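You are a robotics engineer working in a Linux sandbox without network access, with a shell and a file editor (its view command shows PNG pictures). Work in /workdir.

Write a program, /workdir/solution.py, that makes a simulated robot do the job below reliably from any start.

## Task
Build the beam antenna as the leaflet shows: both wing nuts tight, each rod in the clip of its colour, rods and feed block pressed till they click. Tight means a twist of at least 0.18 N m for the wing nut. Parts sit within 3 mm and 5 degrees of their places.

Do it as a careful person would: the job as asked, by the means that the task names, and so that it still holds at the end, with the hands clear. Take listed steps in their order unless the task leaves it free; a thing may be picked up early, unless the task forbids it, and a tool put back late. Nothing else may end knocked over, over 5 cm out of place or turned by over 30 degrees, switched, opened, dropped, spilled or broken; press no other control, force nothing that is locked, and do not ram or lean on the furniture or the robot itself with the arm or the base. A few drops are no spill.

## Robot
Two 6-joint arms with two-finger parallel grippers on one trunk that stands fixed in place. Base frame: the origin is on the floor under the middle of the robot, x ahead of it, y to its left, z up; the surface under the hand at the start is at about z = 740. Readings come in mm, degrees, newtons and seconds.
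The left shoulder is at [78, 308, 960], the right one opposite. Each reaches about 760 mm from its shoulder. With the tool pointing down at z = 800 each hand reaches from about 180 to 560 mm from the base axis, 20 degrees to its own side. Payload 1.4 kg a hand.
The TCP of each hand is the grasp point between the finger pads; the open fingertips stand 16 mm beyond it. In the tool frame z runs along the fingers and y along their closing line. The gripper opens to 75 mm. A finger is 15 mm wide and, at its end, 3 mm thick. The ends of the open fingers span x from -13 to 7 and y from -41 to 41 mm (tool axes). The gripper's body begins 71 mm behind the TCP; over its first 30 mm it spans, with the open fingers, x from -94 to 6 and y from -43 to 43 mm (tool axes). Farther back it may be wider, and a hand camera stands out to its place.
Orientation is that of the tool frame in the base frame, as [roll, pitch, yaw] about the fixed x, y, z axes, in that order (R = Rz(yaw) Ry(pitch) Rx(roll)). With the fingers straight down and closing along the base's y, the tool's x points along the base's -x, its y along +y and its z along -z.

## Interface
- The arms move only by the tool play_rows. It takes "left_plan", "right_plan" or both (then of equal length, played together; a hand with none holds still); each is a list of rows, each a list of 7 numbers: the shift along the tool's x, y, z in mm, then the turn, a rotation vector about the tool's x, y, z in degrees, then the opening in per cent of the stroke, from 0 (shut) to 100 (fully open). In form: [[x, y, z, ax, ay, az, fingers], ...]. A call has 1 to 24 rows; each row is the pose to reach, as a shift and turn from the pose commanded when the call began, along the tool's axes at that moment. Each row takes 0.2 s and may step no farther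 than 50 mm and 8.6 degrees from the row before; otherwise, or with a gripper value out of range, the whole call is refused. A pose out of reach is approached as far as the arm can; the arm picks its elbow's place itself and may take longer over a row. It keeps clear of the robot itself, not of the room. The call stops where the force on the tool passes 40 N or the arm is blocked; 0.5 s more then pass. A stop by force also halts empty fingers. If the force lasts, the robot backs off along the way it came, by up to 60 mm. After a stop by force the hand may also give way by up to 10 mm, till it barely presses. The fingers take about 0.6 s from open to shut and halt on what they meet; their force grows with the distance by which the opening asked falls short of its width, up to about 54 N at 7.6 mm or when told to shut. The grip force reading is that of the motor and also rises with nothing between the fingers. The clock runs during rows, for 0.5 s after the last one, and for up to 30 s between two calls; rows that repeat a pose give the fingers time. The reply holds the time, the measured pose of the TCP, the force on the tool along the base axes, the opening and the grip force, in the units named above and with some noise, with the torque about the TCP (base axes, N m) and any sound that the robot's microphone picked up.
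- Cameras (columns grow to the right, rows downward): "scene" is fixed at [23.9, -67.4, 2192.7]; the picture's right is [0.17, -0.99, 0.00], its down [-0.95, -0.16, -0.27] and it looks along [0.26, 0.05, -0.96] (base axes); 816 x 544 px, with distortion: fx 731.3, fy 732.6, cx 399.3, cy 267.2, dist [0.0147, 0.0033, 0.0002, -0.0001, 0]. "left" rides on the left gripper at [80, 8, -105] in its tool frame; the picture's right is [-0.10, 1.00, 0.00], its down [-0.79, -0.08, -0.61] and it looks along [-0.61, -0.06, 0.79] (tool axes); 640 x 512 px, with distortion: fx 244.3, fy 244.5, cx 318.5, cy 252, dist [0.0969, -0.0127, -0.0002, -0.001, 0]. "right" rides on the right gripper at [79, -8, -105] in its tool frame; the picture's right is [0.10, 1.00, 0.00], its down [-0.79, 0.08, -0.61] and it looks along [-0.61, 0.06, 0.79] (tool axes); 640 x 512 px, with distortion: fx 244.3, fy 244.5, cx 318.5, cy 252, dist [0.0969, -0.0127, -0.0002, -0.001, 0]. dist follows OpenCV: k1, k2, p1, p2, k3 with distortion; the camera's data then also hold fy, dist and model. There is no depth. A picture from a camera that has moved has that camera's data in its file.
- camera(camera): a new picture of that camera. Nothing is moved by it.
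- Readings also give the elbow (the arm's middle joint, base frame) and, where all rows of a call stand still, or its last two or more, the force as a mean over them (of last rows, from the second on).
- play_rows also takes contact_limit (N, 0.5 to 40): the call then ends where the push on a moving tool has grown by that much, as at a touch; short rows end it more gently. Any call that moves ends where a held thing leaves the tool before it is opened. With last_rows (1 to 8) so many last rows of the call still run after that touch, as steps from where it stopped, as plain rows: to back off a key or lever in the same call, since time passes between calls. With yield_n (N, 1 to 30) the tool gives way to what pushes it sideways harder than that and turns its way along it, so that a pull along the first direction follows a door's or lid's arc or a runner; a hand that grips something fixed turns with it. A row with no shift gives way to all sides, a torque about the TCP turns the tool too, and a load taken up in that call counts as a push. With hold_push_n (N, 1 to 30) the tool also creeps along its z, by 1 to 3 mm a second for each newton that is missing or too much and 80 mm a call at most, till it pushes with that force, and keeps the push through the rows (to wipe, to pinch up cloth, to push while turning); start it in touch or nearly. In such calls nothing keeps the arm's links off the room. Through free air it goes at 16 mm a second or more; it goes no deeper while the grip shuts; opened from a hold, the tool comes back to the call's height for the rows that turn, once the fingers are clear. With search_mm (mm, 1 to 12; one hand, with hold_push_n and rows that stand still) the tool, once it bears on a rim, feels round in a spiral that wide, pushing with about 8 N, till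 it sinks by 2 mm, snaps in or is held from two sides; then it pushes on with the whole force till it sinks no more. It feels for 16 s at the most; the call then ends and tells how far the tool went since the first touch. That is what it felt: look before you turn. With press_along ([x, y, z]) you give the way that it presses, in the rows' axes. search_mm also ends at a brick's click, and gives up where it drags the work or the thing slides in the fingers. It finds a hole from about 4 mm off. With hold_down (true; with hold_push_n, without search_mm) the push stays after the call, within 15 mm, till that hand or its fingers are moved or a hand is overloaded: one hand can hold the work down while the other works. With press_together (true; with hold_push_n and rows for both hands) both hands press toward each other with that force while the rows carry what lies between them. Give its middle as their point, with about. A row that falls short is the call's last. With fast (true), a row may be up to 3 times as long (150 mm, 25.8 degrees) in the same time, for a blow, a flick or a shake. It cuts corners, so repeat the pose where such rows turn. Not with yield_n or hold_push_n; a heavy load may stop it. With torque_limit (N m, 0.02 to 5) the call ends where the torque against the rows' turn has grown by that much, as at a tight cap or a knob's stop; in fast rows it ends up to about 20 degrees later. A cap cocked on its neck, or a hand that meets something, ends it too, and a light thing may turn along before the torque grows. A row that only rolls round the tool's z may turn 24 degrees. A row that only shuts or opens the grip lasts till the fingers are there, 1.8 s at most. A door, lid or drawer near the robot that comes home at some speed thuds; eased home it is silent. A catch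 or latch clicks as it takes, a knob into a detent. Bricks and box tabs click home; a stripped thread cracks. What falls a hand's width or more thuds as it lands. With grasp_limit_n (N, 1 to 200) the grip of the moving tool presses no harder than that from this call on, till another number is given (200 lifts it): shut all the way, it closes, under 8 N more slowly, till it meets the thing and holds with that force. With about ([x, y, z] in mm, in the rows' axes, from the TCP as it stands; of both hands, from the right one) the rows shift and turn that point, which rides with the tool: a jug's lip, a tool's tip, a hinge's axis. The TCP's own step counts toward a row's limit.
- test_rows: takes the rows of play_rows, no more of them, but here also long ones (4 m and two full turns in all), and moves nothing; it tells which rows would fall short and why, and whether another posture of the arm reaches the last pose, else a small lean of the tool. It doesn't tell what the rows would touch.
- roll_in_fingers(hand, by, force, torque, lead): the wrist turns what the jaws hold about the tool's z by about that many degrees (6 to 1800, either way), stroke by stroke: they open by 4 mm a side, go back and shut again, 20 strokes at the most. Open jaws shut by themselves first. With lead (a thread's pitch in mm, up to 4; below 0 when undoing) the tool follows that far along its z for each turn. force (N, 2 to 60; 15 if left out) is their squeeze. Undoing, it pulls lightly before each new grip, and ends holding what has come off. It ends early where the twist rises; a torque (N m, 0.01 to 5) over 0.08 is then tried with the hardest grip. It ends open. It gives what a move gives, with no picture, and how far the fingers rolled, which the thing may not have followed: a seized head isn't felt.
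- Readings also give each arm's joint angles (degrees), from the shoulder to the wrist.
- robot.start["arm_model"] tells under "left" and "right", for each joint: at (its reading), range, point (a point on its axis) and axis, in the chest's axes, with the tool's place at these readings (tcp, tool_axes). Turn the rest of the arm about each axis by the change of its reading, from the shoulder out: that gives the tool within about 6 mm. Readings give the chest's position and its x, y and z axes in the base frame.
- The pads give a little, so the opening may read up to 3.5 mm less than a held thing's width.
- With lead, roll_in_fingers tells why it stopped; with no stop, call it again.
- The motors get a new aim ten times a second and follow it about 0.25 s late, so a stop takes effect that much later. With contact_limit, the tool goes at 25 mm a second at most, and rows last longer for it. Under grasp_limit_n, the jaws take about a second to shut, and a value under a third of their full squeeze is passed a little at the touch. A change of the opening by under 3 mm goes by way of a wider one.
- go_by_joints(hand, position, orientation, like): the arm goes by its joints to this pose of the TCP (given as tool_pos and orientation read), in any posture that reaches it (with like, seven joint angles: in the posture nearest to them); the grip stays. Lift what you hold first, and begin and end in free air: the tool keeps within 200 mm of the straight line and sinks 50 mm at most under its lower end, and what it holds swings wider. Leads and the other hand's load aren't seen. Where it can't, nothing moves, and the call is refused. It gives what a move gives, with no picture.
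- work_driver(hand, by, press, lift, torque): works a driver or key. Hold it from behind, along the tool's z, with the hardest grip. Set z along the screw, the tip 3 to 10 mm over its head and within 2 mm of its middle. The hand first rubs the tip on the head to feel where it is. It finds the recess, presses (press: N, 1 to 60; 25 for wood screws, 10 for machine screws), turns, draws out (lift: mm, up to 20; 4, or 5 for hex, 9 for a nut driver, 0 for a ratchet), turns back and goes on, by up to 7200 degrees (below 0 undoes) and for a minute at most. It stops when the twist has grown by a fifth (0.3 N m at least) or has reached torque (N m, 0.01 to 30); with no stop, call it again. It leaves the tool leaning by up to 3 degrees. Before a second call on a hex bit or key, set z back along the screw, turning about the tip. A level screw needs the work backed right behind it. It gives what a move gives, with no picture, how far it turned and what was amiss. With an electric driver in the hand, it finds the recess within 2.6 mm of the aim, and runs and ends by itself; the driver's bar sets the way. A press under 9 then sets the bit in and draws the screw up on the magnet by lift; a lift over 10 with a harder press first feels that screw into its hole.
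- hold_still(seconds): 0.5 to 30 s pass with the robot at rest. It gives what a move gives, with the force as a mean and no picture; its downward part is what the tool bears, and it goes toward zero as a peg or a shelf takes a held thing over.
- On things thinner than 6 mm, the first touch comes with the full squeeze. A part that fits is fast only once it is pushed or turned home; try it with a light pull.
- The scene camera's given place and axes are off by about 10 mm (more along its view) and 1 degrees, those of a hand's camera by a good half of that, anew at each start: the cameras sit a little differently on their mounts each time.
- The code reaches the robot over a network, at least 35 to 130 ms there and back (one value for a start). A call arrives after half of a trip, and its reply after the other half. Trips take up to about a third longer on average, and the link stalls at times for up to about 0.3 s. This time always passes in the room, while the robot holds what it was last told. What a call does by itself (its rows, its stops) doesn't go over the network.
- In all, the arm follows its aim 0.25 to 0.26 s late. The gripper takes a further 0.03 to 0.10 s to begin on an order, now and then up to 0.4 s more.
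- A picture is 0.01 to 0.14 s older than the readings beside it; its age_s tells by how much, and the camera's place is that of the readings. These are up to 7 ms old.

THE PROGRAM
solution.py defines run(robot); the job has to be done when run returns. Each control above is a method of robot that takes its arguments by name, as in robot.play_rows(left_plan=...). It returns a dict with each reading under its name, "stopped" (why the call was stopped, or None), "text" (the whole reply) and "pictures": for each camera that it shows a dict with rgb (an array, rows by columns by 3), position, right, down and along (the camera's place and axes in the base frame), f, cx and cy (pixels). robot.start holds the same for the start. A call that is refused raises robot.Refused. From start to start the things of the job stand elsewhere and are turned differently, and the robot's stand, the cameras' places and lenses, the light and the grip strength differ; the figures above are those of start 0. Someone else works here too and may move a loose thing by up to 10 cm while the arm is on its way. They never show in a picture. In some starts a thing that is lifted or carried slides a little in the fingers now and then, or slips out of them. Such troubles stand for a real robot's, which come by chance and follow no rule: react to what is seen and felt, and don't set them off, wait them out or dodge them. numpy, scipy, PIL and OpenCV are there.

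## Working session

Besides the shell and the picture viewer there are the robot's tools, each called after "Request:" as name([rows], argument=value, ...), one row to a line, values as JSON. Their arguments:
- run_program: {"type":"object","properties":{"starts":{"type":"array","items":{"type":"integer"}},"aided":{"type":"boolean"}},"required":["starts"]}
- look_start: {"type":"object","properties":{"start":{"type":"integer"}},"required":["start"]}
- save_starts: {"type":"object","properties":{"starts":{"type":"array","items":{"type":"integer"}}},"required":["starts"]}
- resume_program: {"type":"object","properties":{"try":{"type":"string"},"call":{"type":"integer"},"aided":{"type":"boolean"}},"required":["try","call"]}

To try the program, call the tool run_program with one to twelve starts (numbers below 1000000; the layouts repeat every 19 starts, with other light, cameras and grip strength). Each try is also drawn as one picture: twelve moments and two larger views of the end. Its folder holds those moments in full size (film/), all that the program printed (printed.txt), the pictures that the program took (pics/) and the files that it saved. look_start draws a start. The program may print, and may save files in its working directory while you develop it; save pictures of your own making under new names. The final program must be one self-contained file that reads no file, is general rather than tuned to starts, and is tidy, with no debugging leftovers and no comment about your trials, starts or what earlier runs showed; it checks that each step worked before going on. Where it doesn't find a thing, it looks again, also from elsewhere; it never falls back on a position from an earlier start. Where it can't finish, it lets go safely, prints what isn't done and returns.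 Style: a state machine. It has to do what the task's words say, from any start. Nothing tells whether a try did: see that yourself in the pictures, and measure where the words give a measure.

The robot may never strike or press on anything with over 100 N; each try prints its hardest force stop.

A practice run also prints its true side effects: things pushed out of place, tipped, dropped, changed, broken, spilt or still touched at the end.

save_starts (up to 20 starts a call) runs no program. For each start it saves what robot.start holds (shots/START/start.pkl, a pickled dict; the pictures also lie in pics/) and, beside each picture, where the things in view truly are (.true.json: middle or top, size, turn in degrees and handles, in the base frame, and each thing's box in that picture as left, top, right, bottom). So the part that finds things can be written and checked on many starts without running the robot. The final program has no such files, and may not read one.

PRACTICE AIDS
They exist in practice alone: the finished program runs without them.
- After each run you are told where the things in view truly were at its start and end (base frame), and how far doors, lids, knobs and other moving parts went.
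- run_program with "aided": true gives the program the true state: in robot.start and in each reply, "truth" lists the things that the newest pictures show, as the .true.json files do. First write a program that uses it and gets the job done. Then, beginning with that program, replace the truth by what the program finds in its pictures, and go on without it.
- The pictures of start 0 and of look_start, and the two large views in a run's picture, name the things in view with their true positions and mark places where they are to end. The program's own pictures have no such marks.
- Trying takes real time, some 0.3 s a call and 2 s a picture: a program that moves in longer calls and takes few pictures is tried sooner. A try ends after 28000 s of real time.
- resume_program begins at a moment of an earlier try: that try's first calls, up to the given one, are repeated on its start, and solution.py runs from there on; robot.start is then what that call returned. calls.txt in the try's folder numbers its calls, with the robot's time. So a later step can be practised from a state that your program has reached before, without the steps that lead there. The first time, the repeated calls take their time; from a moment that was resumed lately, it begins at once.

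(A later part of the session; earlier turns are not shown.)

```bash
cd /workdir; cat src/f_board.py; cat dev/t55.py
```

```text
# ---------------------------------------------------------------------------- finding the board


def hide_hand(view, tool, opening, margin):
    """Marks the pixels that the camera's own hand covers."""
    mask = np.zeros(view.blind.shape, np.uint8)
    for corners in hand_shape(round(opening)).corners:
        outline = cv2.convexHull(view.pixels(carry(tool, corners)).astype(np.int32))
        cv2.fillConvexPoly(mask, outline, 1)
    view.blind = cv2.dilate(mask, np.ones((2 * margin + 1,) * 2, np.uint8)) > 0


class MatPixels:
    """A picture's pixels that show the pale blue mat, and those of the table round it."""

    def __init__(self, view, middle):
        tones = cv2.GaussianBlur(view.rgb, (0, 0), 1.5).astype(np.float32) + 4
        red, green, blue = np.log(tones).transpose(2, 0, 1)
        colours = np.dstack([blue - red, 2 * green - red - blue, tones.mean(2)])
        grid = np.stack(np.meshgrid(np.arange(-200, 200, 8.0), np.arange(-500, 500, 8.0), [MAT]), -1).reshape(-1, 3)
        pixels = view.pixels(grid + middle)
        seen = view.sample(colours, np.vstack([pixels[view.shows(pixels)], view.lens[:2, 2]]))
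        seen = seen[seen[:, 2] >= 0.55 * np.percentile(seen[:, 2], 80)]
        usual = np.median(seen[seen[:, 0] >= np.percentile(seen[:, 0], 65, method="lower")], axis=0)
        off = colours - usual
        clear = (colours[..., 2] > 0.4 * usual[2]) & ~view.blind
        mat = clear & (off[..., 0] > -0.08) & (off[..., 0] < 0.15) & (abs(off[..., 1]) < 0.1)
        mat = cv2.morphologyEx(mat.astype(np.uint8), cv2.MORPH_OPEN, np.ones((5, 5), np.uint8))
        table = (clear & (off[..., 0] < -0.3)).astype(np.uint8)
        near = np.ones((31, 31), np.uint8)
        groups = [mat, mat & cv2.dilate(table, near), table & cv2.dilate(mat, near)]
        groups = [np.argwhere(group)[:, ::-1] for group in groups]
        groups = [group[np.linspace(0, len(group) - 1, min(len(group), 400)).astype(int)] for group in groups]
        self.inside = np.repeat([1, 1, -1], [len(group) for group in groups])
        self.rays = view.rays(np.vstack(groups)) @ view.pose[:3, :3] if len(self.inside) else np.zeros((0, 3))

    def misfit(self, cameras, tolerance):
        """For rows of camera poses on the bench: how many pixels would fall on the wrong side of the mat's edge."""
        rays = self.rays @ cameras[:, :3, :3].transpose(0, 2, 1)
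        eye = cameras[:, None, :3, 3]
        spots = eye[..., :2] + rays[..., :2] * (MAT - eye[..., 2:]) / np.minimum(rays[..., 2:], -1e-3)
        wrong = np.maximum(np.maximum(MAT_LOW - spots, spots - MAT_HIGH).max(2) * self.inside, 0)
        return (wrong / (wrong + tolerance)).sum(1)


def find_stand(views):
    """Roughly the robot's base frame on the bench, from pictures whose poses are in the base frame."""
    pixels = [MatPixels(view, np.array([480, 0, 0])) for view in views]
    best = np.array([500.0, 0, 0])
    for steps, counts in (((40, 40, 1), (5, 10, 0)), ((12, 12, 3), (3, 3, 3))):
        trials = best + np.array(list(itertools.product(*(range(-n, n + 1) for n in counts)))) * steps
        stands = np.array([turn(-yaw * Z) @ shift(-x, -y, 0) for x, y, yaw in trials])
        cost = sum(p.misfit(stands @ view.pose, 40) for p, view in zip(pixels, views)) + trials[:, 2] ** 2
        best = trials[cost.argmin()]
    return stands[cost.argmin()]


def find_board(view, doubt):
    """Locates a camera whose pose is only roughly known: first by the mat, then by the fixture's edges."""
    pixels, given, random = MatPixels(view, np.zeros(3)), view.pose, np.random.default_rng(0)
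    mean, scatter = np.zeros(6), doubt
    for tolerance in np.geomspace(40, 4, 12):
        steps = random.multivariate_normal(mean, scatter, 200)
        cameras = np.tile(given, (len(steps), 1, 1))
        cameras[:, :3, :3] = Rotation.from_rotvec(steps[:, 3:], degrees=True).as_matrix() @ given[:3, :3]
        cameras[:, :3, 3] += steps[:, :3]
        cost = pixels.misfit(cameras, tolerance) + (steps @ np.linalg.inv(doubt) * steps).sum(1)
        best = steps[cost.argsort()[:25]]
        mean, scatter = best.mean(0), 0.3 * scatter + np.cov(best.T)
    view.pose = nudge(given, mean)
    starts = np.vstack([np.zeros(6), random.multivariate_normal(np.zeros(6), scatter + doubt / 100, 4)])
    eye = view.pose[:3, 3]
    results = [fit(FIXTURE, nudge(shift(eye), start) @ shift(-eye), [view], doubt, (12, 8, 5, 3, 2), (), np.eye(4),
                   600, eye) for start in starts]
    board = max(results, key=lambda result: result[1])[0]
    view.pose = given
    return inverse(board) @ nudge(given, mean)


# ---------------------------------------------------------------------------- the bench


def shape_of(name):
    return SHAPES[name.split()[0]]


def part_balls(name, pose):
    cloud = shape_of(name).cloud
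    cloud = cloud[np.unique(np.floor(cloud / 4).astype(int), axis=0, return_index=True)[1]]
    return np.c_[carry(pose, cloud), np.full(len(cloud), 1.0)]


def ground(points, margin=2):
    """The height of the mat or the table under these points."""
    inside = ((points[..., :2] > MAT_LOW - margin) & (points[..., :2] < MAT_HIGH + margin)).all(-1)
    return np.where(inside, MAT, TABLE)


def headroom(points):
    """How far these points are from the ground, and from the zones behind and beside the board that are kept free."""
    x, y, z = points[..., 0], abs(points[..., 1]), points[..., 2]
    behind = np.maximum.reduce([0.58 * (z - TABLE) - 0.81 * (x - 178), y - 250, z - 1010])
    beside = np.maximum.reduce([495 - y, 0.7 * (z - 822 - (y - 495)), z - 875])
    return np.minimum.reduce([z - ground(points), behind, beside])


class Obstacles:
    """Surface points that the hand and its load must keep clear of."""

    FAR = 16.0

    def __init__(self, clouds):
        points = np.vstack(clouds)
        self.tree, self.top = cKDTree(points, balanced_tree=False), points[:, 2].max()

    def clearance(self, poses, balls, floor=True):
        """For rows of poses: the least gap that these balls leave, up to FAR."""
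        poses = np.reshape(poses, (-1, 4, 4))
        points = balls[:, :3] @ poses[:, :3, :3].transpose(0, 2, 1) + poses[:, None, :3, 3]
        radius = np.broadcast_to(balls[:, 3], points.shape[:2])
        gaps = np.minimum(headroom(points) - radius if floor else np.full(radius.shape, self.FAR), self.FAR)
        for low, high in ((-9, 6), (6, 15), (15, 50)):
            near = (radius > low) & (radius <= high) & (points[..., 2] - radius < self.top + self.FAR)
            distance = self.tree.query(points[near], eps=0.05, distance_upper_bound=high + self.FAR)[0]
            gaps[near] = np.minimum(gaps[near], distance - radius[near])
        return gaps.min(1)

    def shortfall(self, pose, balls, corners):
        """How much too near to things these balls come, shifted from a pose by way of these corners."""
        corners = np.vstack([np.zeros(3), corners])
        gone = np.r_[0, np.cumsum(np.linalg.norm(np.diff(corners, axis=0), axis=1))]
        steps = np.arange(0, gone[-1] + 1, 3)
        shifts = np.column_stack([np.interp(steps, gone, column) for column in corners.T])
        gaps = self.clearance([shift(step) @ pose for step in shifts], balls, False)
        return max(0, (np.minimum(4, gaps[0] - 1.5 + 0.15 * steps) - gaps).max())


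class Bench:
    """What is known of the bench: where the boom lies, what is on it, and where the loose parts are."""

    BOOM_DOUBT = np.diag([0.6, 1.5, 0.1, 0.02, 0.2, 0.1]) ** 2

    def __init__(self):
        self.boom, self.assembly = np.eye(4), BOOM
        self.mounted, self.loose = {}, {}

    def mount(self, name, seat):
        """Notes a part as sitting on the boom, at a pose in the boom's frame; None takes it off."""
        self.loose.pop(name, None)
        self.mounted = {key: pose for key, pose in {**self.mounted, name: seat}.items() if pose is not None}
        self.assembly = joined([(BOOM, np.eye(4)), *((shape_of(key), pose) for key, pose in self.mounted.items())])

    def parts(self, without=None):
        return [(shape_of(name), pose) for name, pose in self.loose.items() if name != without]

    def things(self, without=None):
        return [(BOARD, np.eye(4)), (self.assembly, self.boom), *self.parts(without)]

    def obstacles(self, without=None, more=()):
        return Obstacles([carry(pose, shape.cloud) for shape, pose in [*self.things(without), *more]])

    def locate(self, view, doubt, reaches, others, start=None):
        """Finds a picture's camera by the board and the boom, which may have slid in its cradle.

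        Gives the camera's pose, the share of edges found, the information on the camera, and the boom's pose.
        """
        eye = view.pose[:3, 3]
        moved = np.eye(4) if start is None else view.pose @ inverse(start)
        lever = lever_matrix(eye - BOOM.middle)
        play = lever @ self.BOOM_DOUBT @ lever.T
        covariance = np.block([[doubt, doubt], [doubt, doubt + play]])
        rest = shift(carry(self.boom, BOOM.middle) * [1, 1, 0]) @ turn(heading(self.boom[:3, 0]) * Z)
        (board, boom), found, information = fit_together(
            [BOARD, self.assembly], [moved, moved @ rest], [np.eye(4), rest], [view], covariance, eye, reaches,
            [*others, *self.parts()], 450)
        on_boom = information[6:, 6:]
        information = information[:6, :6] + np.linalg.solve(np.eye(6) + on_boom @ play, on_boom)
        found = np.concatenate(found)
        return inverse(board) @ view.pose, found.sum() / (len(found) + 10), information, inverse(board) @ boom
from exp import *
S=pickle.load(open('/workdir/dev/surveys.pkl','rb'))
def score(V,B,p,d):
    x,y,yaw,W,L,lean=p.T; n=len(p)
    u=np.r_[np.linspace(-1,1,14),np.linspace(-1,1,8),[-1]*8,[1]*8]; s=np.r_[[0]*14,[1]*8,np.linspace(.03,.97,8),np.linspace(.03,.97,8)]
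    du=np.r_[[0]*22,[1]*8,[-1]*8]; ds=np.r_[[1]*14,[-1]*8,[0]*16]
    tot=np.zeros(n)
    P=[]
    for sg in (1,-1):
        a=u*W[:,None]/2+sg*d*du; b=s*L[:,None]+sg*d*ds
        back=b*np.sin(np.radians(lean))[:,None]; c,sn=np.cos(np.radians(yaw))[:,None],np.sin(np.radians(yaw))[:,None]
        P.append(np.stack([x[:,None]+c*back-sn*a,y[:,None]+sn*back+c*a,740+b*np.cos(np.radians(lean))[:,None]],-1))
    for v,im in zip(V,B):
        px=[v.pixels(q) for q in P]; ok=(v.shows(px[0].reshape(-1,2))&v.shows(px[1].reshape(-1,2))).reshape(n,-1)
        tot+=(np.clip(v.sample(im,px[0])-v.sample(im,px[1]),-.3,.3)[...,0]*ok).sum(1)
    return tot
for run in list(S)[::2]:
    V=[unpack(d) for d in S[run]]; V=[v for v in V if v.found>.55]; B=[np.log(v.tones[...,2].astype(np.float32)+8) for v in V]
    r=np.random.default_rng(0); m=np.array([190,0,0,420,297,30.]); C=np.diag(np.square([25,45,5,5,15,4.]))
    for d in np.geomspace(30,2.5,16):
        p=r.multivariate_normal(m,C,300); sc=score(V,B,p,d); b=p[np.argsort(-sc)[:40]]; m,C=b.mean(0),.3*C+.8*np.cov(b.T)
    print(run,int(run.split('start')[1])%19,m.round(1),round(sc.max(),1))
```

```bash
cd /workdir; cat src/g_arm.py
```

```text
# ---------------------------------------------------------------------------- one arm

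BACK_OFF, RISE, SKY = 32.0, 26.0, 90.0


class Trouble(Exception):
    """A step did not work as planned."""


def read_pose(reply, side):
    T = shift(reply[side + "_tool_pos"])
    T[:3, :3] = Rotation.from_euler("xyz", reply[side + "_orientation"], degrees=True).as_matrix()
    return T


def row_lengths(poses):
    """The steps between these poses, as shares of the longest step that a row may take."""
    steps = differences(poses[1:], poses[:-1])
    return np.maximum(np.linalg.norm(steps[:, :3], axis=1) / 50, np.linalg.norm(steps[:, 3:], axis=1) / 8.6)


class Arm:
    """Moves one hand to true poses on the bench, allowing for the soft joints and their friction."""

    STIFFNESS = np.radians([80, 80, 80, 10, 10, 10])
    FRICTION = np.array([[-0.24, -0.85, -0.55, -0.35, -0.3, -0.3], [0.26, 0.85, 0.4, 0.35, 0.3, 0.33]])
    TUCKED = np.array([0, 5, 95, 76, 90, 0.0])

    def __init__(self, robot, side, bench):
        self.robot, self.side, self.bench, self.sign = robot, side, bench, 1 if side == "left" else -1
        self.chain = Chain(robot.start["arm_model"][side], np.array(robot.start["chest position"]))
        self.mount = inverse(read_pose(robot.start, side)) @ View(robot.start["pictures"][side]).pose
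        self.calibration = Calibration(self.chain, np.eye(4), self.mount)
        self.correction, self.load, self.clicked = np.eye(4), None, False
        self.parking = self.TUCKED + [40 * self.sign * self.chain.axes[0, 2], 0, 0, 0, 0, 0]
        self.take(robot.start)
        self.aim, self.asked, self.aim_known = self.joints, STROKE, False

    def take(self, reply):
        self.reply = reply
        self.joints = self.chain.solve(read_pose(reply, self.side)[None])[0]
        self.opening = float(reply[self.side + "_grip_width"])
        self.force = np.array(reply[self.side + "_wrist_force"], float)
        self.torque = np.array(reply[self.side + "_torque"], float)
        self.clicked |= any(sound in str(reply.get("heard")) for sound in ("snap", "click"))

    @property
    def slack(self):
        return self.aim - self.joints

    @property
    def pose(self):
        return self.correction @ self.calibration.tools(self.joints, self.slack)[0]

    @property
    def base(self):
        return carry(self.calibration.stand, self.chain.points[0])

    def solve(self, poses, slack=0.0):
        return self.calibration.joints(inverse(self.correction) @ np.reshape(poses, (-1, 4, 4)), slack)

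    def poses(self, joints):
        return self.correction @ self.calibration.tools(joints)

    def room(self, poses):
        return self.chain.room(self.solve(poses))

    def strain(self, tools):
        """A cost for rows of tool poses, and the ways to and from them, that grows as the joints near their limits.

        A stretched elbow costs extra, as the hand is then less steady.
        """
        back, room, elbow = inverse(self.calibration.stand), np.full(len(tools), np.inf), np.full(len(tools), np.inf)
        for moved in (tools, tools @ shift(0, 0, -BACK_OFF), shift(0, 0, RISE) @ tools):
            if (near := room > 0).any():
                joints = self.chain.solve(back @ moved[near]) - self.calibration.usual_errors
                room[near] = np.minimum(room[near], self.chain.room(joints) + (0 if moved is tools else 2))
                elbow[near] = np.minimum(elbow[near], joints[:, 2])
        costs = (np.maximum(0, 16 - room) / 14) ** 2 + 0.4 * np.maximum(0, 4 - room)
        costs += (np.maximum(0, 62 - elbow) / 26) ** 2
        return np.where(room > 0, costs, np.inf)

    def balls(self, opening=None):
        """The balls that cover the hand and its load."""
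        hand = hand_balls(round(self.opening if opening is None else max(opening, self.opening)))
        return hand if self.load is None else np.vstack([hand, part_balls(*self.load)])

    def effort(self, joints, force, point=(0, 0, 0), torque=(0, 0, 0)):
        """How far the aim must lead these joints to put this force at a point of the tool, and this torque."""
        tool, axes, points = self.chain.forward(joints)
        back = self.calibration.stand[:3, :3].T
        lever = (tool[:, :3, :3] @ np.array(point, float) + tool[:, :3, 3])[:, None] - points
        moment = cross(lever, (np.array(force, float) @ back.T).reshape(-1, 1, 3)) / 1000 + back @ np.array(torque)
        return (axes * moment).sum(2) / self.STIFFNESS

    def jump(self, joints):
        """Goes to a posture in free air by an absolute order, after which the aim is known exactly."""
        tool = self.chain.forward(joints)[0][0]
        like = np.zeros(7)
        like[self.chain.used] = joints
        self.take(self.robot.go_by_joints(
            hand=self.side, position=tool[:3, 3].tolist(), like=like.tolist(),
            orientation=Rotation.from_matrix(tool[:3, :3]).as_euler("xyz", degrees=True).tolist()))
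        self.aim, self.aim_known = np.array(joints, float), not self.reply["stopped"]

    def play(self, aims, opening=None, **options):
        """Plays rows through these aims of the joints, with more rows where the steps are too long.

        The fingers open at once, but close only when the arm has arrived.
        """
        aims = np.vstack([self.aim, aims])
        while (lengths := row_lengths(self.chain.forward(aims)[0])).max() > 0.97:
            long = np.flatnonzero(lengths > 0.97)
            aims = np.insert(aims, long + 1, (aims[long] + aims[long + 1]) / 2, axis=0)
        opening = self.asked if opening is None else opening
        aims, openings = aims[1:], np.where((aims[:-1] == aims[-1]).all(1), opening, max(opening, self.asked))
        while len(aims):
            tools = self.chain.forward(np.vstack([self.aim, aims[:24]]))[0]
            steps = differences(inverse(tools[0]) @ tools[1:], np.eye(4)[None])
            steps = steps[:np.argmax(np.r_[np.linalg.norm(steps[:, 3:], axis=1), 999] > 168)]
            rows = np.c_[steps, 100 * openings[:len(steps)] / STROKE].round(4).tolist()
            self.asked = openings[len(rows) - 1]
            self.take(self.robot.play_rows(**{self.side + "_plan": rows}, **options))
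            if self.reply["stopped"] or "out of reach" in self.reply["text"]:
                self.aim, self.aim_known = self.joints, False
                raise Trouble(f"the {self.side} arm stopped: {self.reply['stopped'] or 'out of reach'}")
            self.aim, aims, openings = aims[len(rows) - 1], aims[len(rows):], openings[len(rows):]

    def grip(self, opening, rows=3):
        self.play([self.aim] * rows, opening)

    def lead(self, path):
        """How far the aim must lead each posture of a path for the joints to overcome their friction."""
        lead, anchor, leads = self.slack.clip(*self.FRICTION), self.joints, []
        for joints in path:
            moved = abs(joints - anchor) > 0.03
            lead = np.where(moved, np.where(joints > anchor, self.FRICTION[1], self.FRICTION[0]), lead)
            anchor = np.where(moved, joints, anchor)
            leads.append(lead)
        return np.array(leads)

    def travel(self, path, pace=0.8, opening=None, rest=1):
        """Follows a path of postures from the present one, easing in and out; pace 1 is the top speed."""
        path = np.vstack([self.joints, path])
        bends = abs(np.diff(path[:, 2])) / 12
        gone = np.r_[0, np.cumsum(np.maximum(row_lengths(self.chain.forward(path)[0]), bends) + 1e-6)]
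        ramp = 1 + 2.5 * min(1, pace + 0.2)
        count = int(np.ceil(gone[-1] / pace + ramp))
        k = np.arange(count) + 0.5
        speed = np.minimum(1, np.minimum(k / ramp, ((count - k) / (ramp + 0.5)) ** 1.5))
        steps = np.column_stack([np.interp(np.cumsum(speed) / speed.sum() * gone[-1], gone, q) for q in path.T])
        aims = steps + self.lead(steps)
        self.play(np.vstack([aims, *[aims[-1]] * rest]), opening)

    def transit(self, goal, opening=None, rises=3):
        """Goes to a posture through free air, on as low a way as clears everything. A long way begins with a rise."""
        if self.chain.room(goal[None])[0] < -6:
            raise Trouble(f"the {self.side} arm cannot reach there")
        if not self.aim_known:
            self.jump(self.joints)
        obstacles, balls, share = self.bench.obstacles(), self.balls(opening), np.linspace(0, 1, 49)[:, None]
        far = norm((self.poses(goal)[0] - self.pose)[:3, 3]) > 70
        if rises == 3 and far and obstacles.clearance(self.pose, balls) < 15:
            self.lift_out()
        self.correction = np.eye(4)
        best = None
        for tuck, lift in ((0, 0), (0, 4), (0.15, 3), (0, 9), (0.3, 6), (0.1, 14), (0.5, 9), (0.8, 9), (1, 15)):
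            wait = min(0.25, 0.012 * lift + 0.2 * tuck)
            path = self.joints + (goal - self.joints) * ease((share - wait) / (1 - 2 * wait))
            rise = ease(np.minimum(share, 1 - share) / 0.35)
            path += rise * (tuck * (self.TUCKED - path) * [0, 1, 1, 1, 1, 0] - [0, lift, 0, 0, 0, 0])
            poses = self.poses(path)
            gaps, gone = obstacles.clearance(poses, balls), np.r_[0, np.cumsum(row_lengths(poses))]
            wanted = np.minimum(14, np.minimum(gaps[0] + 12 * gone, gaps[-1] + 12 * (gone[-1] - gone)) - 1)
            lack = (wanted - gaps).max()
            if best is None or lack < best[0]:
                best = lack, path, (gaps - np.minimum(4 if rises else 1, wanted)).min()
            if lack <= 0:
                break
        if best[2] > -1:
            self.travel(best[1][1:], 0.85, opening, 2)
        elif rises:
            self.lift_out()
            self.transit(goal, opening, rises - 1)
        else:
            raise Trouble(f"the {self.side} arm has no free way")

    def hover(self, pose, height, opening=None):
        """Goes to this height above a pose, or to a lower one if that is out of reach."""
        above = np.array([shift(0, 0, share * height) @ pose for share in (1, 0.7, 0.4)])
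        self.transit(self.solve(above[np.argmax(np.minimum(self.room(above), 0))])[0], opening)

    def approach(self, goal, opening=None):
        """Goes to a pose near the work, from above unless the hand is already there."""
        off = difference(goal, self.pose)
        if norm(off[:3]) > 15 or norm(off[3:]) > 12 or not self.aim_known:
            self.hover(goal, RISE, opening)
        self.slide(goal, 0.35, opening, 2)

    def withdraw(self, step, pace):
        """Takes the open hand away by this shift. Where that is out of reach, it leans the hand or goes less far."""
        axis = unit(cross(self.pose[:3, 3] - self.base, Z))
        ways = np.array(list(itertools.product((1, 0.7, 0.4), (0, 4, -4, 8, -8, 13))))
        goals = np.array([nudge(self.pose, np.r_[share * step, lean * axis]) for share, lean in ways])
        costs = np.maximum(0, -self.room(goals)) + 6 * (1 - ways[:, 0]) + abs(ways[:, 1]) / 6
        self.slide(goals[costs.argmin()], pace, rest=2)

    def rise(self, height=RISE, pace=0.35):
        self.withdraw(height * Z, pace)

    def back_off(self):
        self.withdraw(-BACK_OFF * self.pose[:3, 2], 0.3)

    def lift_out(self):
        """Lifts the hand and its load, first drawing them sideways from under anything above, or into reach."""
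        obstacles, balls, pose = self.bench.obstacles(), self.balls(), self.pose

        def cost(way):
            out_of_reach = max(0, -self.room([shift(corner) @ pose for corner in way]).min())
            return obstacles.shortfall(pose, balls, [*way, way[-1] + SKY * Z]) + out_of_reach + norm(way[-1][:2]) / 60

        ways = [[RISE * Z]]
        if cost(ways[0]) > 0.5:
            for height, length, yaw in itertools.product((5, 12), (15, 30, 50, 80), range(0, 360, 30)):
                aside = carry(turn(yaw * Z), length * X)
                ways.append([height * Z, height * Z + aside, RISE * Z + aside])
        *via, goal = (shift(corner) @ pose for corner in min(ways, key=cost))
        note("lift out", len(ways), goal[:3, 3] - pose[:3, 3])
        self.slide(goal, 0.2 if via else 0.35, rest=2, via=via)

    def let_go(self, opening):
        self.load = None
        self.grip(opening)

    def press(self, tool, force, point):
        """Presses straight down with a point of the tool, which meets firm ground when the tool has this pose."""
        joints = self.solve(tool)
        aim = joints[0] + self.effort(joints, -force * Z, point)[0]
        aim += 0.5 * self.lead(self.solve(shift(0, 0, -3) @ tool))[0] * (force > 0)
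        self.play([self.aim + share * (aim - self.aim) for share in (0.35, 0.7, 1)])

    def park(self):
        if abs(self.joints - self.parking).max() > 4:
            self.transit(self.parking)

    def viewpoint(self, target, height, swing=0):
        """A posture with the hand at this height from which the camera looks as steeply as it can at the target."""
        azimuth, mount = heading(target - self.base), self.calibration.mount
        sight, poses, slants = unit(mount[:3, 2] - 0.38 * mount[:3, 1]), [], []
        for lean, back, side in itertools.product(range(0, 41, 8), (6, 0), (0, -25, 25)):
            T = turn(azimuth * Z) @ turn(-lean * Y) @ turn((swing + side) * Z) @ turn(back * Y) @ DOWN
            ray, eye = T[:3, :3] @ sight, T[:3, :3] @ mount[:3, 3]
            distance = (height + eye[2] - target[2]) / max(-ray[2], 0.2)
            poses.append(shift(target - distance * ray - eye) @ T)
            slants.append(distance + abs(side))
        poses = np.array(poses)
        good = (self.room(poses) > 6) & (self.bench.obstacles().clearance(poses, self.balls(STROKE)) > 10)
        return self.solve(poses[np.argmin(np.where(good, slants, np.inf))])[0] if good.any() else None

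    def line(self, start, goal):
        """The postures along a straight line between two poses."""
        count = int(3 * row_lengths(np.array([start, goal]))[0]) + 1
        return self.solve([blend(start, goal, (k + 1) / count) for k in range(count)])

    def slide(self, goal, pace=0.3, opening=None, rest=1, via=()):
        path = np.vstack([self.line(*ends) for ends in zip((self.pose, *via), (*via, goal))])
        if self.chain.room(path).min() < min(-6, self.chain.room(self.joints[None])[0] - 3):
            raise Trouble(f"the {self.side} arm cannot reach there")
        lead = self.lead(path)[-1]
        self.travel(path + self.solve(goal, lead) - path[-1], pace, opening, rest)

    def settle(self, goal, within=0.7, tries=4, point=(0, 0, 0), height=2.0):
        """Nudges the joints, each from the side on which it rests, till a point of the tool is at its goal."""
        for attempt in range(tries + 1):
            off = difference(goal @ shift(point), self.pose @ shift(point))
            if attempt == tries or (norm(off[:2]) < within and abs(off[2]) < height and norm(off[3:]) < 1.5):
                return off
            error, due = self.nudges(off, point, np.array([within, within, height, 1.5, 1.5, 1.5]))
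            lead = np.where(due, self.FRICTION[(error > 0).astype(int), range(6)], self.slack)
            lead = np.where(due & (self.slack * error > 0), (lead + self.slack) / 2, lead)
            play = self.calibration.errors(self.joints, lead) - self.calibration.errors(self.joints, self.slack)
            aim = self.joints + error - play[0] + lead
            self.play([self.aim + share * (aim - self.aim) for share in (0.6, 0.9, 1)])

    def nudges(self, off, point, tolerance):
        """The turns of as few joints as will do, for a small move of a point of the tool."""
        place = self.poses(self.joints + np.vstack([np.zeros(6), 0.1 * np.eye(6)])) @ shift(point)
        J = differences(place[1:], place[:1]).T / 0.1 / tolerance[:, None]
        best = None
        for due in itertools.product((False, True), repeat=6):
            used = J * due
            error = np.linalg.solve(used.T @ used + 0.05 * np.eye(6), used.T @ (off / tolerance))
            flips = np.array(due) * (0.1 + 0.15 * (self.slack * error < 0))
            cost = norm(J @ error - off / tolerance) ** 2 + flips.sum() + 0.05 * error @ error
            if best is None or cost < best[0]:
                best = cost, error, np.array(due)
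        return best[1:]

    def picture(self):
        picture = self.robot.camera(camera=self.side)["pictures"][self.side]
        self.joints = self.chain.solve((View(picture).pose @ inverse(self.mount))[None])[0]
        return picture

    def study_fingers(self, pictures, opening):
        """Finds how the camera sits on the hand from pictures of the empty fingers."""
        views = [View(picture) for picture in pictures]
        for view in views:
            view.pose = self.calibration.mount
        shape, eye, doubt = hand_shape(round(opening, 1)), views[0].pose[:3, 3], Calibration.DOUBT[30:]
        starts = sorted(itertools.product((0, -5, 5, -10, 10), (0, -4, 4, -8, 8), (0, -7, 7, -14, 14)), key=norm)
        results = []
        for start in starts:
            results.append(fit(shape, shift(start), views, doubt, (6, 4, 2), prior=np.eye(4), most=120, pivot=eye))
            if len(results) > 6 and max(result[1] for result in results) > 0.78:
                break
        pose = max(results, key=lambda result: result[1])[0]
        pose, found, information = fit(shape, pose, views, doubt, (3, 2), prior=np.eye(4), pivot=eye)
        if found > 0.55:
            self.calibration.add_glance(inverse(pose) @ views[0].pose, information / len(views))
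        return found

    def look(self, picture=None, learn=True):
        """Takes a picture and locates it on the bench, which also teaches the calibration and finds the boom."""
        view, calibration, bench = View(picture or self.picture()), self.calibration, self.bench
        view.pose, doubt = calibration.expect(self.joints, self.slack)
        if not learn:
            doubt = doubt + spread(1.5, 1.5, 2, 0.3, 0.3, 0.3)
        tool = view.pose @ inverse(calibration.mount)
        hide_hand(view, tool, self.opening, 3 if calibration.glances else 14)
        others = [(shape_of(self.load[0]), tool @ self.load[1])] if self.load else []
        blur = 240 * np.sqrt(np.trace(doubt[:3, :3]) / 200 ** 2 + np.radians(1) ** 2 * np.trace(doubt[3:, 3:]))
        start = find_board(view, doubt) if blur > 9 else None
        pose, view.found, information, boom = bench.locate(view, doubt, (7, 4, 2), others, start)
        if view.found < 0.55:
            pose, view.found, information, boom = bench.locate(view, 9 * doubt, (14, 8, 4, 2), others, start)
        view.doubt = doubt
        if view.found > 0.52:
            view.pose, bench.boom = pose, boom
            view.doubt = np.linalg.inv(np.linalg.inv(doubt) + calibration.trust(information))
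            if learn:
                calibration.add_sight(self.joints, self.slack, pose, information)
        self.correction = view.pose @ inverse(calibration.expect(self.joints, self.slack)[0])
        view.tool = view.pose @ inverse(calibration.mount)
        note("look", self.side, view.found, difference(pose, tool @ calibration.mount), "boom", carry(bench.boom, BOOM.middle) - BOOM.middle, view)
        return view

    def close_up(self, view):
        """The same picture in the tool's frame, for a look at what the fingers hold."""
        view = copy.copy(view)
        view.pose, view.doubt = self.calibration.mount, Calibration.GRAIN
        hide_hand(view, np.eye(4), self.opening, 1)
        return view
```

```bash
cd /workdir; cat src/h_route.py
```

```text
# ---------------------------------------------------------------------------- grips and routes

ORDER = ["bracket", "nut 1", "nut 2", "black", "white", "feed", "brown", "red", "orange", "yellow", "green", "blue"]
NUT_SEAT, SOCKET_FLOOR = 791.0, 24.6
GRIP_ANGLES = wrap(np.arange(0, 360, 10))
SPARE_OPENING, LEAN_COST = 12.0, 0.35


def seats(name):
    """The poses in the boom's frame in which a part is in its place; for a nut, set on its stud."""
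    if kind_of(name) == "nut":
        return np.array([shift(0, STUDS[int(name[-1]) - 1], STUD_TOP) @ turn(yaw * Z) for yaw in range(0, 360, 15)])
    y, z = {"bracket": (np.mean(STUDS), 0), "feed": (CLIPS["white"], SOCKET_FLOOR)}.get(name) or (CLIPS[name], 0)
    return np.array([shift(0, y, BOOM_TOP + z) @ turn(yaw * Z) for yaw in (90, -90)])


@dataclasses.dataclass
class Grip:
    """A way to hold a part, which may be turned about the closing line."""
    closing: np.ndarray
    point: tuple
    in_tool: tuple
    width: float
    floor: float
    angles: list
    risk: float = 0.0
    mounting_risk: float = 0.0
    lean: int = 0

    def pose(self, degrees, side=1):
        """The tool's pose in the part's frame, with the fingertips kept above the floor height."""
        along = turn(degrees * self.closing)[:3, :3] @ -Z
        T = frame(cross(side * self.closing, along), along, self.point) @ shift(-np.array(self.in_tool, float))
        lowest = carry(T, np.vstack(finger_rings(self.width, 1)[:2]))[:, 2].min()
        return T @ shift(0, 0, -max(0, self.floor - lowest) / -along[2]) if abs(degrees) <= 55 else T


ANY, UPRIGHT, UP_OR_DOWN = [(0, 180)], [(0, 50)], [(0, 50), (130, 180)]
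GRIPS = {
    "rod": [Grip(X, (0, 0, 15.8), (0, 0, 10), 20, 9.5, UP_OR_DOWN),
            Grip(Y, (0, 0, 15.8), (11, 0, 11), 28, 4, ANY, 0.3, 0.9, 1),
            Grip(Y, (0, 0, 15.8), (1, 0, 20.3), 28, 0, ANY, 0.6, 0.9, 1),
            Grip(Y, (0, 0, 15.8), (-10, 0, 16), 28, 0, ANY, 0.6, 0.9, 1)],
    "feed": [Grip(X, (0, 0, 15), (0, 0, 11), 20, 8.5, ANY, 0, 0, 1),
             Grip(Y, (0, 0, 15), (0, 0, 12), 30, 8.5, ANY, 0.05, 0.05, 1)],
    "nut": [Grip(X, (0, 0, 15), (0, 0, 12), 31.6, 9, ANY, 0, 0, 2),
            Grip(Y, (0, 0, 6), (0.5, 0, 13), 12, 2.2, UP_OR_DOWN, 0.3, 0.3)],
    "bracket": [Grip(X, (0, 0, 9), (0, 0, 12), 18.5, 5.2, UPRIGHT),
                Grip(Y, (0, 0, 6), (0, 0, 11), 35.8, 1.7, ANY, 0.2, 0.2, 8)]}

# Holds that only serve to fetch a part: the axes that the closing line may have, the point held, the width there,
# the range of that point's z in the tool frame, how far askew the fingers may close, and the risk.
FETCHES = {
    "rod": [(X, (0, 0, 15.8), 20, (9, 16), 18, 0), (Y, (0, 0, 15.8), 28, (12, 20), 12, 0.5),
            *((X + Z, (0, y, 15.8), 6, (9, 13), 18, abs(y) / 120) for y in (-52, -30, 30, 52))],
    "feed": [(X, (0, 0, 15), 20, (8, 16), 25, 0), (Y, (0, 0, 15), 30, (8, 16), 22, 0)],
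    "nut": [(X, (0, 0, 15), 31.6, (10, 15), 22, 0), (Y, (0, 0, 6), 12, (11, 15), 42, 0),
            *((Y, (x, 0, 15), 2.6, (9, 14), 42, 0.4) for x in (-13, 13)),
            *((Z, (0, y, 4.55), 9.1, (12, 14.5), 28, 0.4) for y in (-4, 4))],
    "bracket": [(X, (0, 0, 9), 18.5, (11, 14), 18, 0), (Y, (0, 0, 6), 35.8, (9, 14), 20, 0.1),
                *((Z, (x, y, 2.1), 4.2, (7, 13), 25, 0.5) for x in (-22, 22) for y in (-9, 9))]}


@dataclasses.dataclass
class Pick:
    """How to pick a part up: the tool's pose in the part's frame before the fingers close, and after."""
    cost: float
    arm: Arm = None
    before: np.ndarray = None
    after: np.ndarray = None
    width: float = 0.0
    opening: float = 0.0


def tilts(tools):
    return np.degrees(np.arccos(np.clip(-tools[..., 2, 2], -1, 1)))


def posture_costs(arm, tools):
    """A cost for rows of tool poses that grows as they lean over and as the joints near their limits."""
    body = hand_balls(40)[hand_balls(40)[:, 3] > 10]
    usable = tilts(tools) < 58
    usable[usable] = (tools[usable][:, 2, :3] @ body[:, :3].T + tools[usable][:, 2, 3:] - body[:, 3]).min(1) > TABLE
    costs = np.full(len(tools), np.inf, np.float32)
    costs[usable] = arm.strain(tools[usable]) + (tilts(tools[usable]) / 70) ** 2
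    return costs


def tightness(tools, opening, obstacles, rises):
    """A cost for tool poses, and the ways to and from them, that grows as the hand comes near other things.

    It is infinite where the closing fingers would take hold of something else too.
    """
    balls, closed = hand_balls(round(opening)), hand_balls(max(0, round(opening - SPARE_OPENING)))
    tips, rest = balls[balls[:, 2] > 0], balls[balls[:, 2] <= 0]
    gaps = np.minimum(obstacles.clearance(tools, tips) + 2, obstacles.clearance(tools, rest))
    gaps *= obstacles.clearance(tools, closed[abs(closed[:, 2]) < 10], False) > 0
    for moved in (tools @ shift(0, 0, -14), tools @ shift(0, 0, -BACK_OFF), *(shift(0, 0, z) @ tools for z in rises)):
        if (free := gaps > 0).any():
            gaps[free] = np.minimum(gaps[free], obstacles.clearance(moved[free], balls))
    return np.where(gaps > 0, 0.15 * np.maximum(0, 6 - gaps) + 1.2 * np.maximum(0, 2 - gaps), np.inf)


def span(shape, grasps):
    """For rows of tool poses in a part's frame: the opening at which the fingers just pass the part."""
    points = (thinned(shape.cloud, 2.5) - grasps[:, None, :3, 3]) @ grasps[:, :3, :3]
    back = np.interp(points[..., 2], *np.array(FINGER)[::-1, [0, 2]].T)
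    between = (points[..., 2] < 17.5) & (points[..., 0] < 7.5) & (points[..., 0] > back - 1.5)
    return 2 * (abs(points[..., 1]) * between).max(1)


class Grasps:
    """All grasps of one kind of part, and what each costs at each place where the part may be put down."""

    def __init__(self, kind, arms):
        self.kind, self.arms = kind, arms
        rows = list(itertools.product(GRIPS[kind], (1, -1), GRIP_ANGLES))
        self.grips, self.angles = [grip for grip, _, _ in rows], np.array([a for _, _, a in rows])
        self.poses = np.array([grip.pose(a, side) for grip, side, a in rows])
        self.widths = np.array([grip.width for grip in self.grips])
        self.mounting_risks = np.array([grip.mounting_risk for grip in self.grips])
        longest = Obstacles([SHAPES["black" if kind == "rod" else kind].cloud])
        self.risks = np.array([
            grip.risk if any(low <= abs(a) <= high for low, high in grip.angles)
            and longest.clearance(T, hand_balls(round(grip.width + 6)), False)[0] > -0.5 else np.inf
            for (grip, _, a), T in zip(rows, self.poses)], np.float32)
        self.places = self.table = None

    def reach(self, poses):
        """For each arm, pose of the part and grasp: the cost of the posture and of the grip."""
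        usable = np.isfinite(self.risks)
        costs = np.full((len(self.arms), len(poses), len(self.poses)), np.inf, np.float32)
        tools = (poses[:, None] @ self.poses[usable]).reshape(-1, 4, 4)
        for cost, arm in zip(costs, self.arms):
            cost[:, usable] = posture_costs(arm, tools).reshape(len(poses), -1)
        return costs + self.risks

    def staging(self):
        """Places on the bare mat where the part may be put down, and the costs of all grasps there."""
        if self.table is None:
            rests = [laid(self.kind, rest @ shift(-CORES[self.kind])) for rest in RESTS[self.kind][:2]]
            draws = np.random.default_rng(0).uniform((-178, -310, 0), (125, 310, 360), (7000, 3))
            places = np.array([shift(x, y, 0) @ turn(yaw * Z) @ rests[k % 3 == 0]
                               for k, (x, y, yaw) in enumerate(draws)])
            fixture = Obstacles([FIXTURE.cloud])
            self.places = places[fixture.clearance(places, coarse_balls(model(self.kind)), False) > 4][:2200]
            self.table = np.concatenate([self.reach(some) for some in np.array_split(self.places, 22)], axis=1)
        return self.places, self.table

    def crowding(self, pose, wanted, obstacles, rises):
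        """A cost for each wanted grasp of the part at this pose that grows as the hand comes near other things."""
        costs = np.full(len(self.poses), np.inf, np.float32)
        for width in np.unique(self.widths[wanted]):
            some = wanted & (self.widths == width)
            costs[some] = tightness(pose @ self.poses[some], width + SPARE_OPENING, obstacles, rises)
        return costs

    def gripping(self, pose, obstacles):
        """For each arm and grasp, the cost of picking the part up where it lies."""
        costs = self.reach(pose[None])[:, 0]
        return costs + self.crowding(pose, np.isfinite(costs).any(0), obstacles, (RISE,))

    def leaned(self, costs):
        """The costs of putting the part down, given that it may be let go leaning, and then falls flat."""
        families = costs.reshape(*costs.shape[:-1], -1, len(GRIP_ANGLES))
        limits = np.array([grip.lean for grip in self.grips[::len(GRIP_ANGLES)]])[:, None]
        least = families
        for step in range(-limits.max(), limits.max() + 1):
            extra = np.where(abs(step) <= limits, LEAN_COST * abs(step), np.inf).astype(np.float32)
            least = np.minimum(least, np.roll(families, step, -1) + extra)
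        return least.reshape(costs.shape)

    def like(self, grasp):
        """Which of the grasps hold the part nearly as this one does."""
        point = shift(carry(grasp, (0, 0, 12)))
        off = differences(np.linalg.inv(self.poses) @ point, (inverse(grasp) @ point)[None])
        return (np.linalg.norm(off[:, :3], axis=1) < 7) & (np.linalg.norm(off[:, 3:], axis=1) < 11)

    def fetch(self, pose, obstacles, seed=0):
        """The best of many holds that may be askew, for a part that no proper grasp can get at."""
        random, best, count = np.random.default_rng(seed), Pick(np.inf), 2500
        for arm, (axes, point, width, depths, limit, risk) in itertools.product(self.arms, FETCHES[self.kind]):
            angles = np.c_[random.normal(heading(pose[:3, 3] - arm.base), 35, count), random.uniform(-57, 10, count),
                           random.uniform(-160, 160, count)]
            before = np.tile(np.eye(4), (count, 1, 1))
            before[:, :3, :3] = pose[:3, :3].T @ Rotation.from_euler("ZYZ", angles, True).as_matrix() @ DOWN[:3, :3]
            depth = random.uniform(*depths, count)
            before[:, :3, 3] = point - before[:, :3, 2] * depth[:, None]
            line = before[:, :3, 1]
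            skew = np.degrees(np.arccos((line * unit(line * axes)).sum(1).clip(-1, 1)))
            costs = risk + (skew / limit) ** 2 + 0.6 * (depth - depths[0]) / np.ptp(depths)
            costs = np.where(skew < limit, costs, np.inf)
            costs[skew < limit] += posture_costs(arm, pose @ before[skew < limit])
            some = [k for k in np.argsort(costs)[:220] if costs[k] < best.cost]
            if not some:
                continue
            before, line, costs, skew = before[some], line[some], costs[some], skew[some]
            after = np.array([turn(a * unit(cross(y, unit(y * axes))), np.array(point)) @ T
                              for a, y, T in zip(skew, line, before)])
            costs[span(model(self.kind), after) > width + 1.5] = np.inf
            openings = 4 * np.ceil((np.maximum(span(model(self.kind), before), width) + 7) / 4)
            for opening in np.unique(openings[np.isfinite(costs)]):
                alike = (openings == opening) & np.isfinite(costs)
                costs[alike] += tightness(pose @ before[alike], opening, obstacles, (RISE,))
            if costs[k := costs.argmin()] < best.cost:
                best = Pick(costs[k], arm, before[k], after[k], width, openings[k])
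        return best


def coarse_balls(shape):
    points = thinned(shape.cloud, 14)
    return np.c_[points, np.full(len(points), 5.0)]


def covered(name, pose, obstacles, height):
    """Whether something is in the way of lifting this part straight up by this much."""
    return obstacles.shortfall(pose, part_balls(name, np.eye(4)), [height * Z]) > 0.5


def dislike(poses, avoided):
    """For rows of poses: near how many of the avoided ones each is."""
    return sum(np.linalg.norm(poses[:, :3, 3] - pose[:3, 3], axis=1) < 40 for pose in avoided)


def tipped(kind, flats, lean):
    """For rows of poses of a part that lies flat: the poses with this lean from which it would fall into them."""
    hull, poses = model(kind).hull, flats @ lean
    corners = hull[(poses[:, 2, :3] @ hull.T).argmin(1)]
    poses[:, :2, 3] += np.einsum("nij,nj->ni", (flats - poses)[:, :2, :3], corners)
    poses[:, 2, 3] = MAT - (poses[:, 2, :3] * corners).sum(1)
    return poses


def settled(kind, pose):
    """How a part will most likely lie once it is let go at this pose."""
    ways = [way @ turn(half * Z) for _, _, way in other_ways(kind, pose) for half in (0, 180)]
    flat = min(ways, key=lambda way: norm(rotvec(way @ inverse(pose))))
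    start = tipped(kind, flat[None], turn(rotvec(inverse(flat) @ pose)))[0]
    return laid(kind, shift(pose[:3, 3] - start[:3, 3]) @ flat)


def upcoming(bench, names):
    """The shapes and poses that these parts will have on the boom."""
    return [(shape_of(name), bench.boom @ seats(name)[0]) for name in names]


class Route:
    """The cheapest way to get one part to its place, if need be by putting it down and gripping it anew.

    If other parts are to be mounted before it, the route begins by putting it down where it stays within reach.
    """

    HOP = 1.0

    def __init__(self, grasps, bench, name, coming=(), away_from=None):
        self.grasps, self.bench, self.name, self.early, self.away_from = grasps, bench, name, bool(coming), away_from
        self.now = bench.obstacles(name)
        self.later = bench.obstacles(name, upcoming(bench, coming)) if coming else self.now
        self.seats = bench.boom @ seats(name)
        costs = self.turnable(grasps.reach(self.seats))
        for k, seat in enumerate(self.seats):
            wanted = np.isfinite(costs[:, k]).any(0) & (abs(grasps.angles) <= 50)
            costs[:, k] += grasps.crowding(seat, wanted, self.later, (14, RISE))
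        self.finish = (costs.min(1) + grasps.mounting_risks).astype(np.float32)
        self.places = None

    def turnable(self, costs):
        """The costs at each seat, along the second axis, allowing for the first turn that a nut is given."""
        return np.maximum.reduce([np.roll(costs, k, 1) for k in range(5 if kind_of(self.name) == "nut" else 1)])

    def stage(self):
        """Finds the free places for putting the part down."""
        if self.places is None:
            places, table = self.grasps.staging()
            balls = coarse_balls(shape_of(self.name))
            gaps = np.min([self.later.clearance(shift(0, 0, z) @ places, balls, False) for z in (0, 16, 32)], axis=0)
            costs = 0.015 * (Obstacles.FAR - gaps)
            neighbours = [(pose, 90, 0.5) for name, pose in self.bench.loose.items() if name != self.name]
            for pose, radius, cost in neighbours + [(self.away_from, 220, 3)] * (self.away_from is not None):
                costs += cost * np.maximum(0, 1 - np.linalg.norm(places[:, :2, 3] - pose[:2, 3], axis=1) / radius)
            free = (gaps > 4) & np.isfinite(table).any((0, 2))
            self.places, self.checked = places[free], np.zeros(free.sum(), bool)
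            self.table, self.rents = table[:, free], costs[free].astype(np.float32)
            self.putting = self.grasps.leaned(self.table)
            self.appraise()

    def appraise(self):
        """Works out what remains to be done from each place, and from each arm and grasp by way of a put-down."""
        holding = self.finish
        for _ in range(3):
            self.lying = (self.table + holding[:, None]).min((0, 2), initial=np.inf) + self.rents + self.HOP
            self.onward = (self.putting + self.lying[:, None]).min(1, initial=np.inf)
            holding = np.minimum(self.finish, self.onward)

    def holds_good(self, place):
        """Whether the crowding at all places on the way on from this one was known; if not, it now is at one more."""
        for _ in range(3):
            if not self.checked[place]:
                wanted = np.isfinite(self.table[:, place]).any(0)
                self.table[:, place] += self.grasps.crowding(self.places[place], wanted, self.later, (RISE,))
                self.putting[:, place], self.checked[place] = self.grasps.leaned(self.table[:, place]), True
                self.appraise()
                return False
            costs = self.table[:, place] + np.minimum(self.finish, self.onward)
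            arm, grasp = np.unravel_index(costs.argmin(), costs.shape)
            if self.finish[arm, grasp] <= self.onward[arm, grasp]:
                break
            place = (self.putting[arm, :, grasp] + self.lying).argmin()
        return True

    def pick(self, shunned=()):
        """The start of the best route from where the part lies. Shunned picks have failed before."""
        pose, grasps = self.bench.loose[self.name], self.grasps
        if covered(self.name, pose, self.now, 9):
            return Pick(np.inf)
        start = grasps.gripping(pose, self.now)
        for failed in shunned:
            start[grasps.arms.index(failed.arm)] += 0.7 * grasps.like(failed.before)
        costs = start + (np.inf if self.early or self.away_from is not None else self.finish)
        if np.isfinite(start).any() and costs.min() > start.min() + self.HOP + 0.3:
            self.stage()
            for _ in range(150 if len(self.places) else 0):
                round_about = start + self.onward
                arm, grasp = np.unravel_index(round_about.argmin(), start.shape)
                if round_about.min() >= costs.min():
                    break
                if self.holds_good((self.putting[arm, :, grasp] + self.lying).argmin()):
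                    costs = np.minimum(costs, round_about)
                    break
        arm, k = np.unravel_index(costs.argmin(), costs.shape)
        best = Pick(float(costs.min()), grasps.arms[arm], grasps.poses[k], grasps.poses[k], grasps.widths[k],
                    grasps.widths[k] + SPARE_OPENING)
        for seed in range(4 * (start.min() > 1.5 or best.cost > 12)):
            fetch = grasps.fetch(pose, self.now, 4 * len(shunned) + seed)
            fetch.cost += self.HOP + 1.2
            if (best := min(best, fetch, key=lambda pick: pick.cost)).cost < 5:
                break
        return best

    def destination(self, arm, held, lay, impatience, avoided=()):
        """The best place for the part that this arm holds: its cost, the part's pose, and whether that is its seat."""
        kind, grasp, opening = self.grasps.kind, inverse(held), max(arm.opening + 1, 4) + SPARE_OPENING - 2
        like, best = self.grasps.like(grasp), (np.inf, None, False)
        if like.any() and not self.early and self.away_from is None:
            costs = self.turnable(posture_costs(arm, self.seats @ grasp)[None])[0] + dislike(self.seats, avoided)
            costs[costs < 9] += tightness(self.seats[costs < 9] @ grasp, opening, self.now, (14, RISE))
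            risk = (self.grasps.risks + self.grasps.mounting_risks)[like].min()
            best = costs.min() + risk - impatience, self.seats[costs.argmin()], True
        if best[0] > self.HOP + 0.3:
            self.stage()
            limit = max([0, *(grip.lean for grip in itertools.compress(self.grasps.grips, like))])
            steps, halves = np.array(list(itertools.product(range(-limit, limit + 1), (0, 180)))).T
            poses = np.array([tipped(kind, self.places @ turn(half * Z), turn(10 * step * grasp[:3, 1]))
                              for step, half in zip(steps, halves)])
            costs = np.array([posture_costs(arm, some @ grasp) for some in poses])
            costs += LEAN_COST * abs(steps[:, None]) + dislike(self.places, avoided)
            for _ in range(300 if len(self.places) else 0):
                way, place = np.unravel_index((costs + self.lying).argmin(), costs.shape)
                if (cost := costs[way, place] + self.lying[place]) >= best[0]:
                    break
                pose = poses[way, place]
                cost += tightness((pose @ grasp)[None], opening, self.now, (RISE,))[0]
                if cost >= best[0] or self.holds_good(place):
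                    costs[way, place], best = np.inf, min(best, (cost, pose, False), key=lambda option: option[0])
        if best[0] > 4:
            best = min(best, self.anywhere(arm, held, lay, avoided), key=lambda option: option[0])
        note("destination", best[0], best[2], None if best[1] is None else best[1][:3, 3])
        return best

    def anywhere(self, arm, held, lay, avoided):
        """The best free place to let the part go much as it lay, for a hold that suits no better way to lie."""
        kind, grasp, best = self.grasps.kind, inverse(held), (np.inf, None, False)
        opening, balls = max(arm.opening + 1, 4) + SPARE_OPENING - 2, coarse_balls(shape_of(self.name))
        level = laid(kind, shift(-carry(lay, CORES[kind])) @ lay)
        fingers = carry(level @ grasp, np.vstack(finger_rings(opening, 1) + finger_rings(opening, -1)))
        level = shift(0, 0, max(0, MAT + 2.5 - fingers[:, 2].min())) @ level
        draws = np.random.default_rng(0).uniform((-160, -290, 0), (110, 290, 360), (2500, 3))
        poses = np.array([shift(x, y, 0) @ turn(yaw * Z) @ level for x, y, yaw in draws])
        costs = posture_costs(arm, poses @ grasp) + dislike(poses, avoided)
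        poses, costs = poses[costs < 3], costs[costs < 3]
        gaps = np.min([self.later.clearance(shift(0, 0, z) @ poses, balls, False) for z in (0, 16, 32)], axis=0)
        costs += np.where(gaps > 6, 0.1 * (Obstacles.FAR - gaps), np.inf)
        self.stage()
        onward = np.minimum(self.finish, self.onward)
        for k in np.argsort(costs)[:min(40, np.isfinite(costs).sum())]:
            cost = costs[k] + tightness((poses[k] @ grasp)[None], opening, self.now, (RISE,))[0] + self.HOP + 1
            if cost < best[0]:
                cost += min(15, (self.grasps.gripping(settled(kind, poses[k]), self.later) + onward).min())
                best = min(best, (cost, poses[k], False), key=lambda option: option[0])
        return best
```

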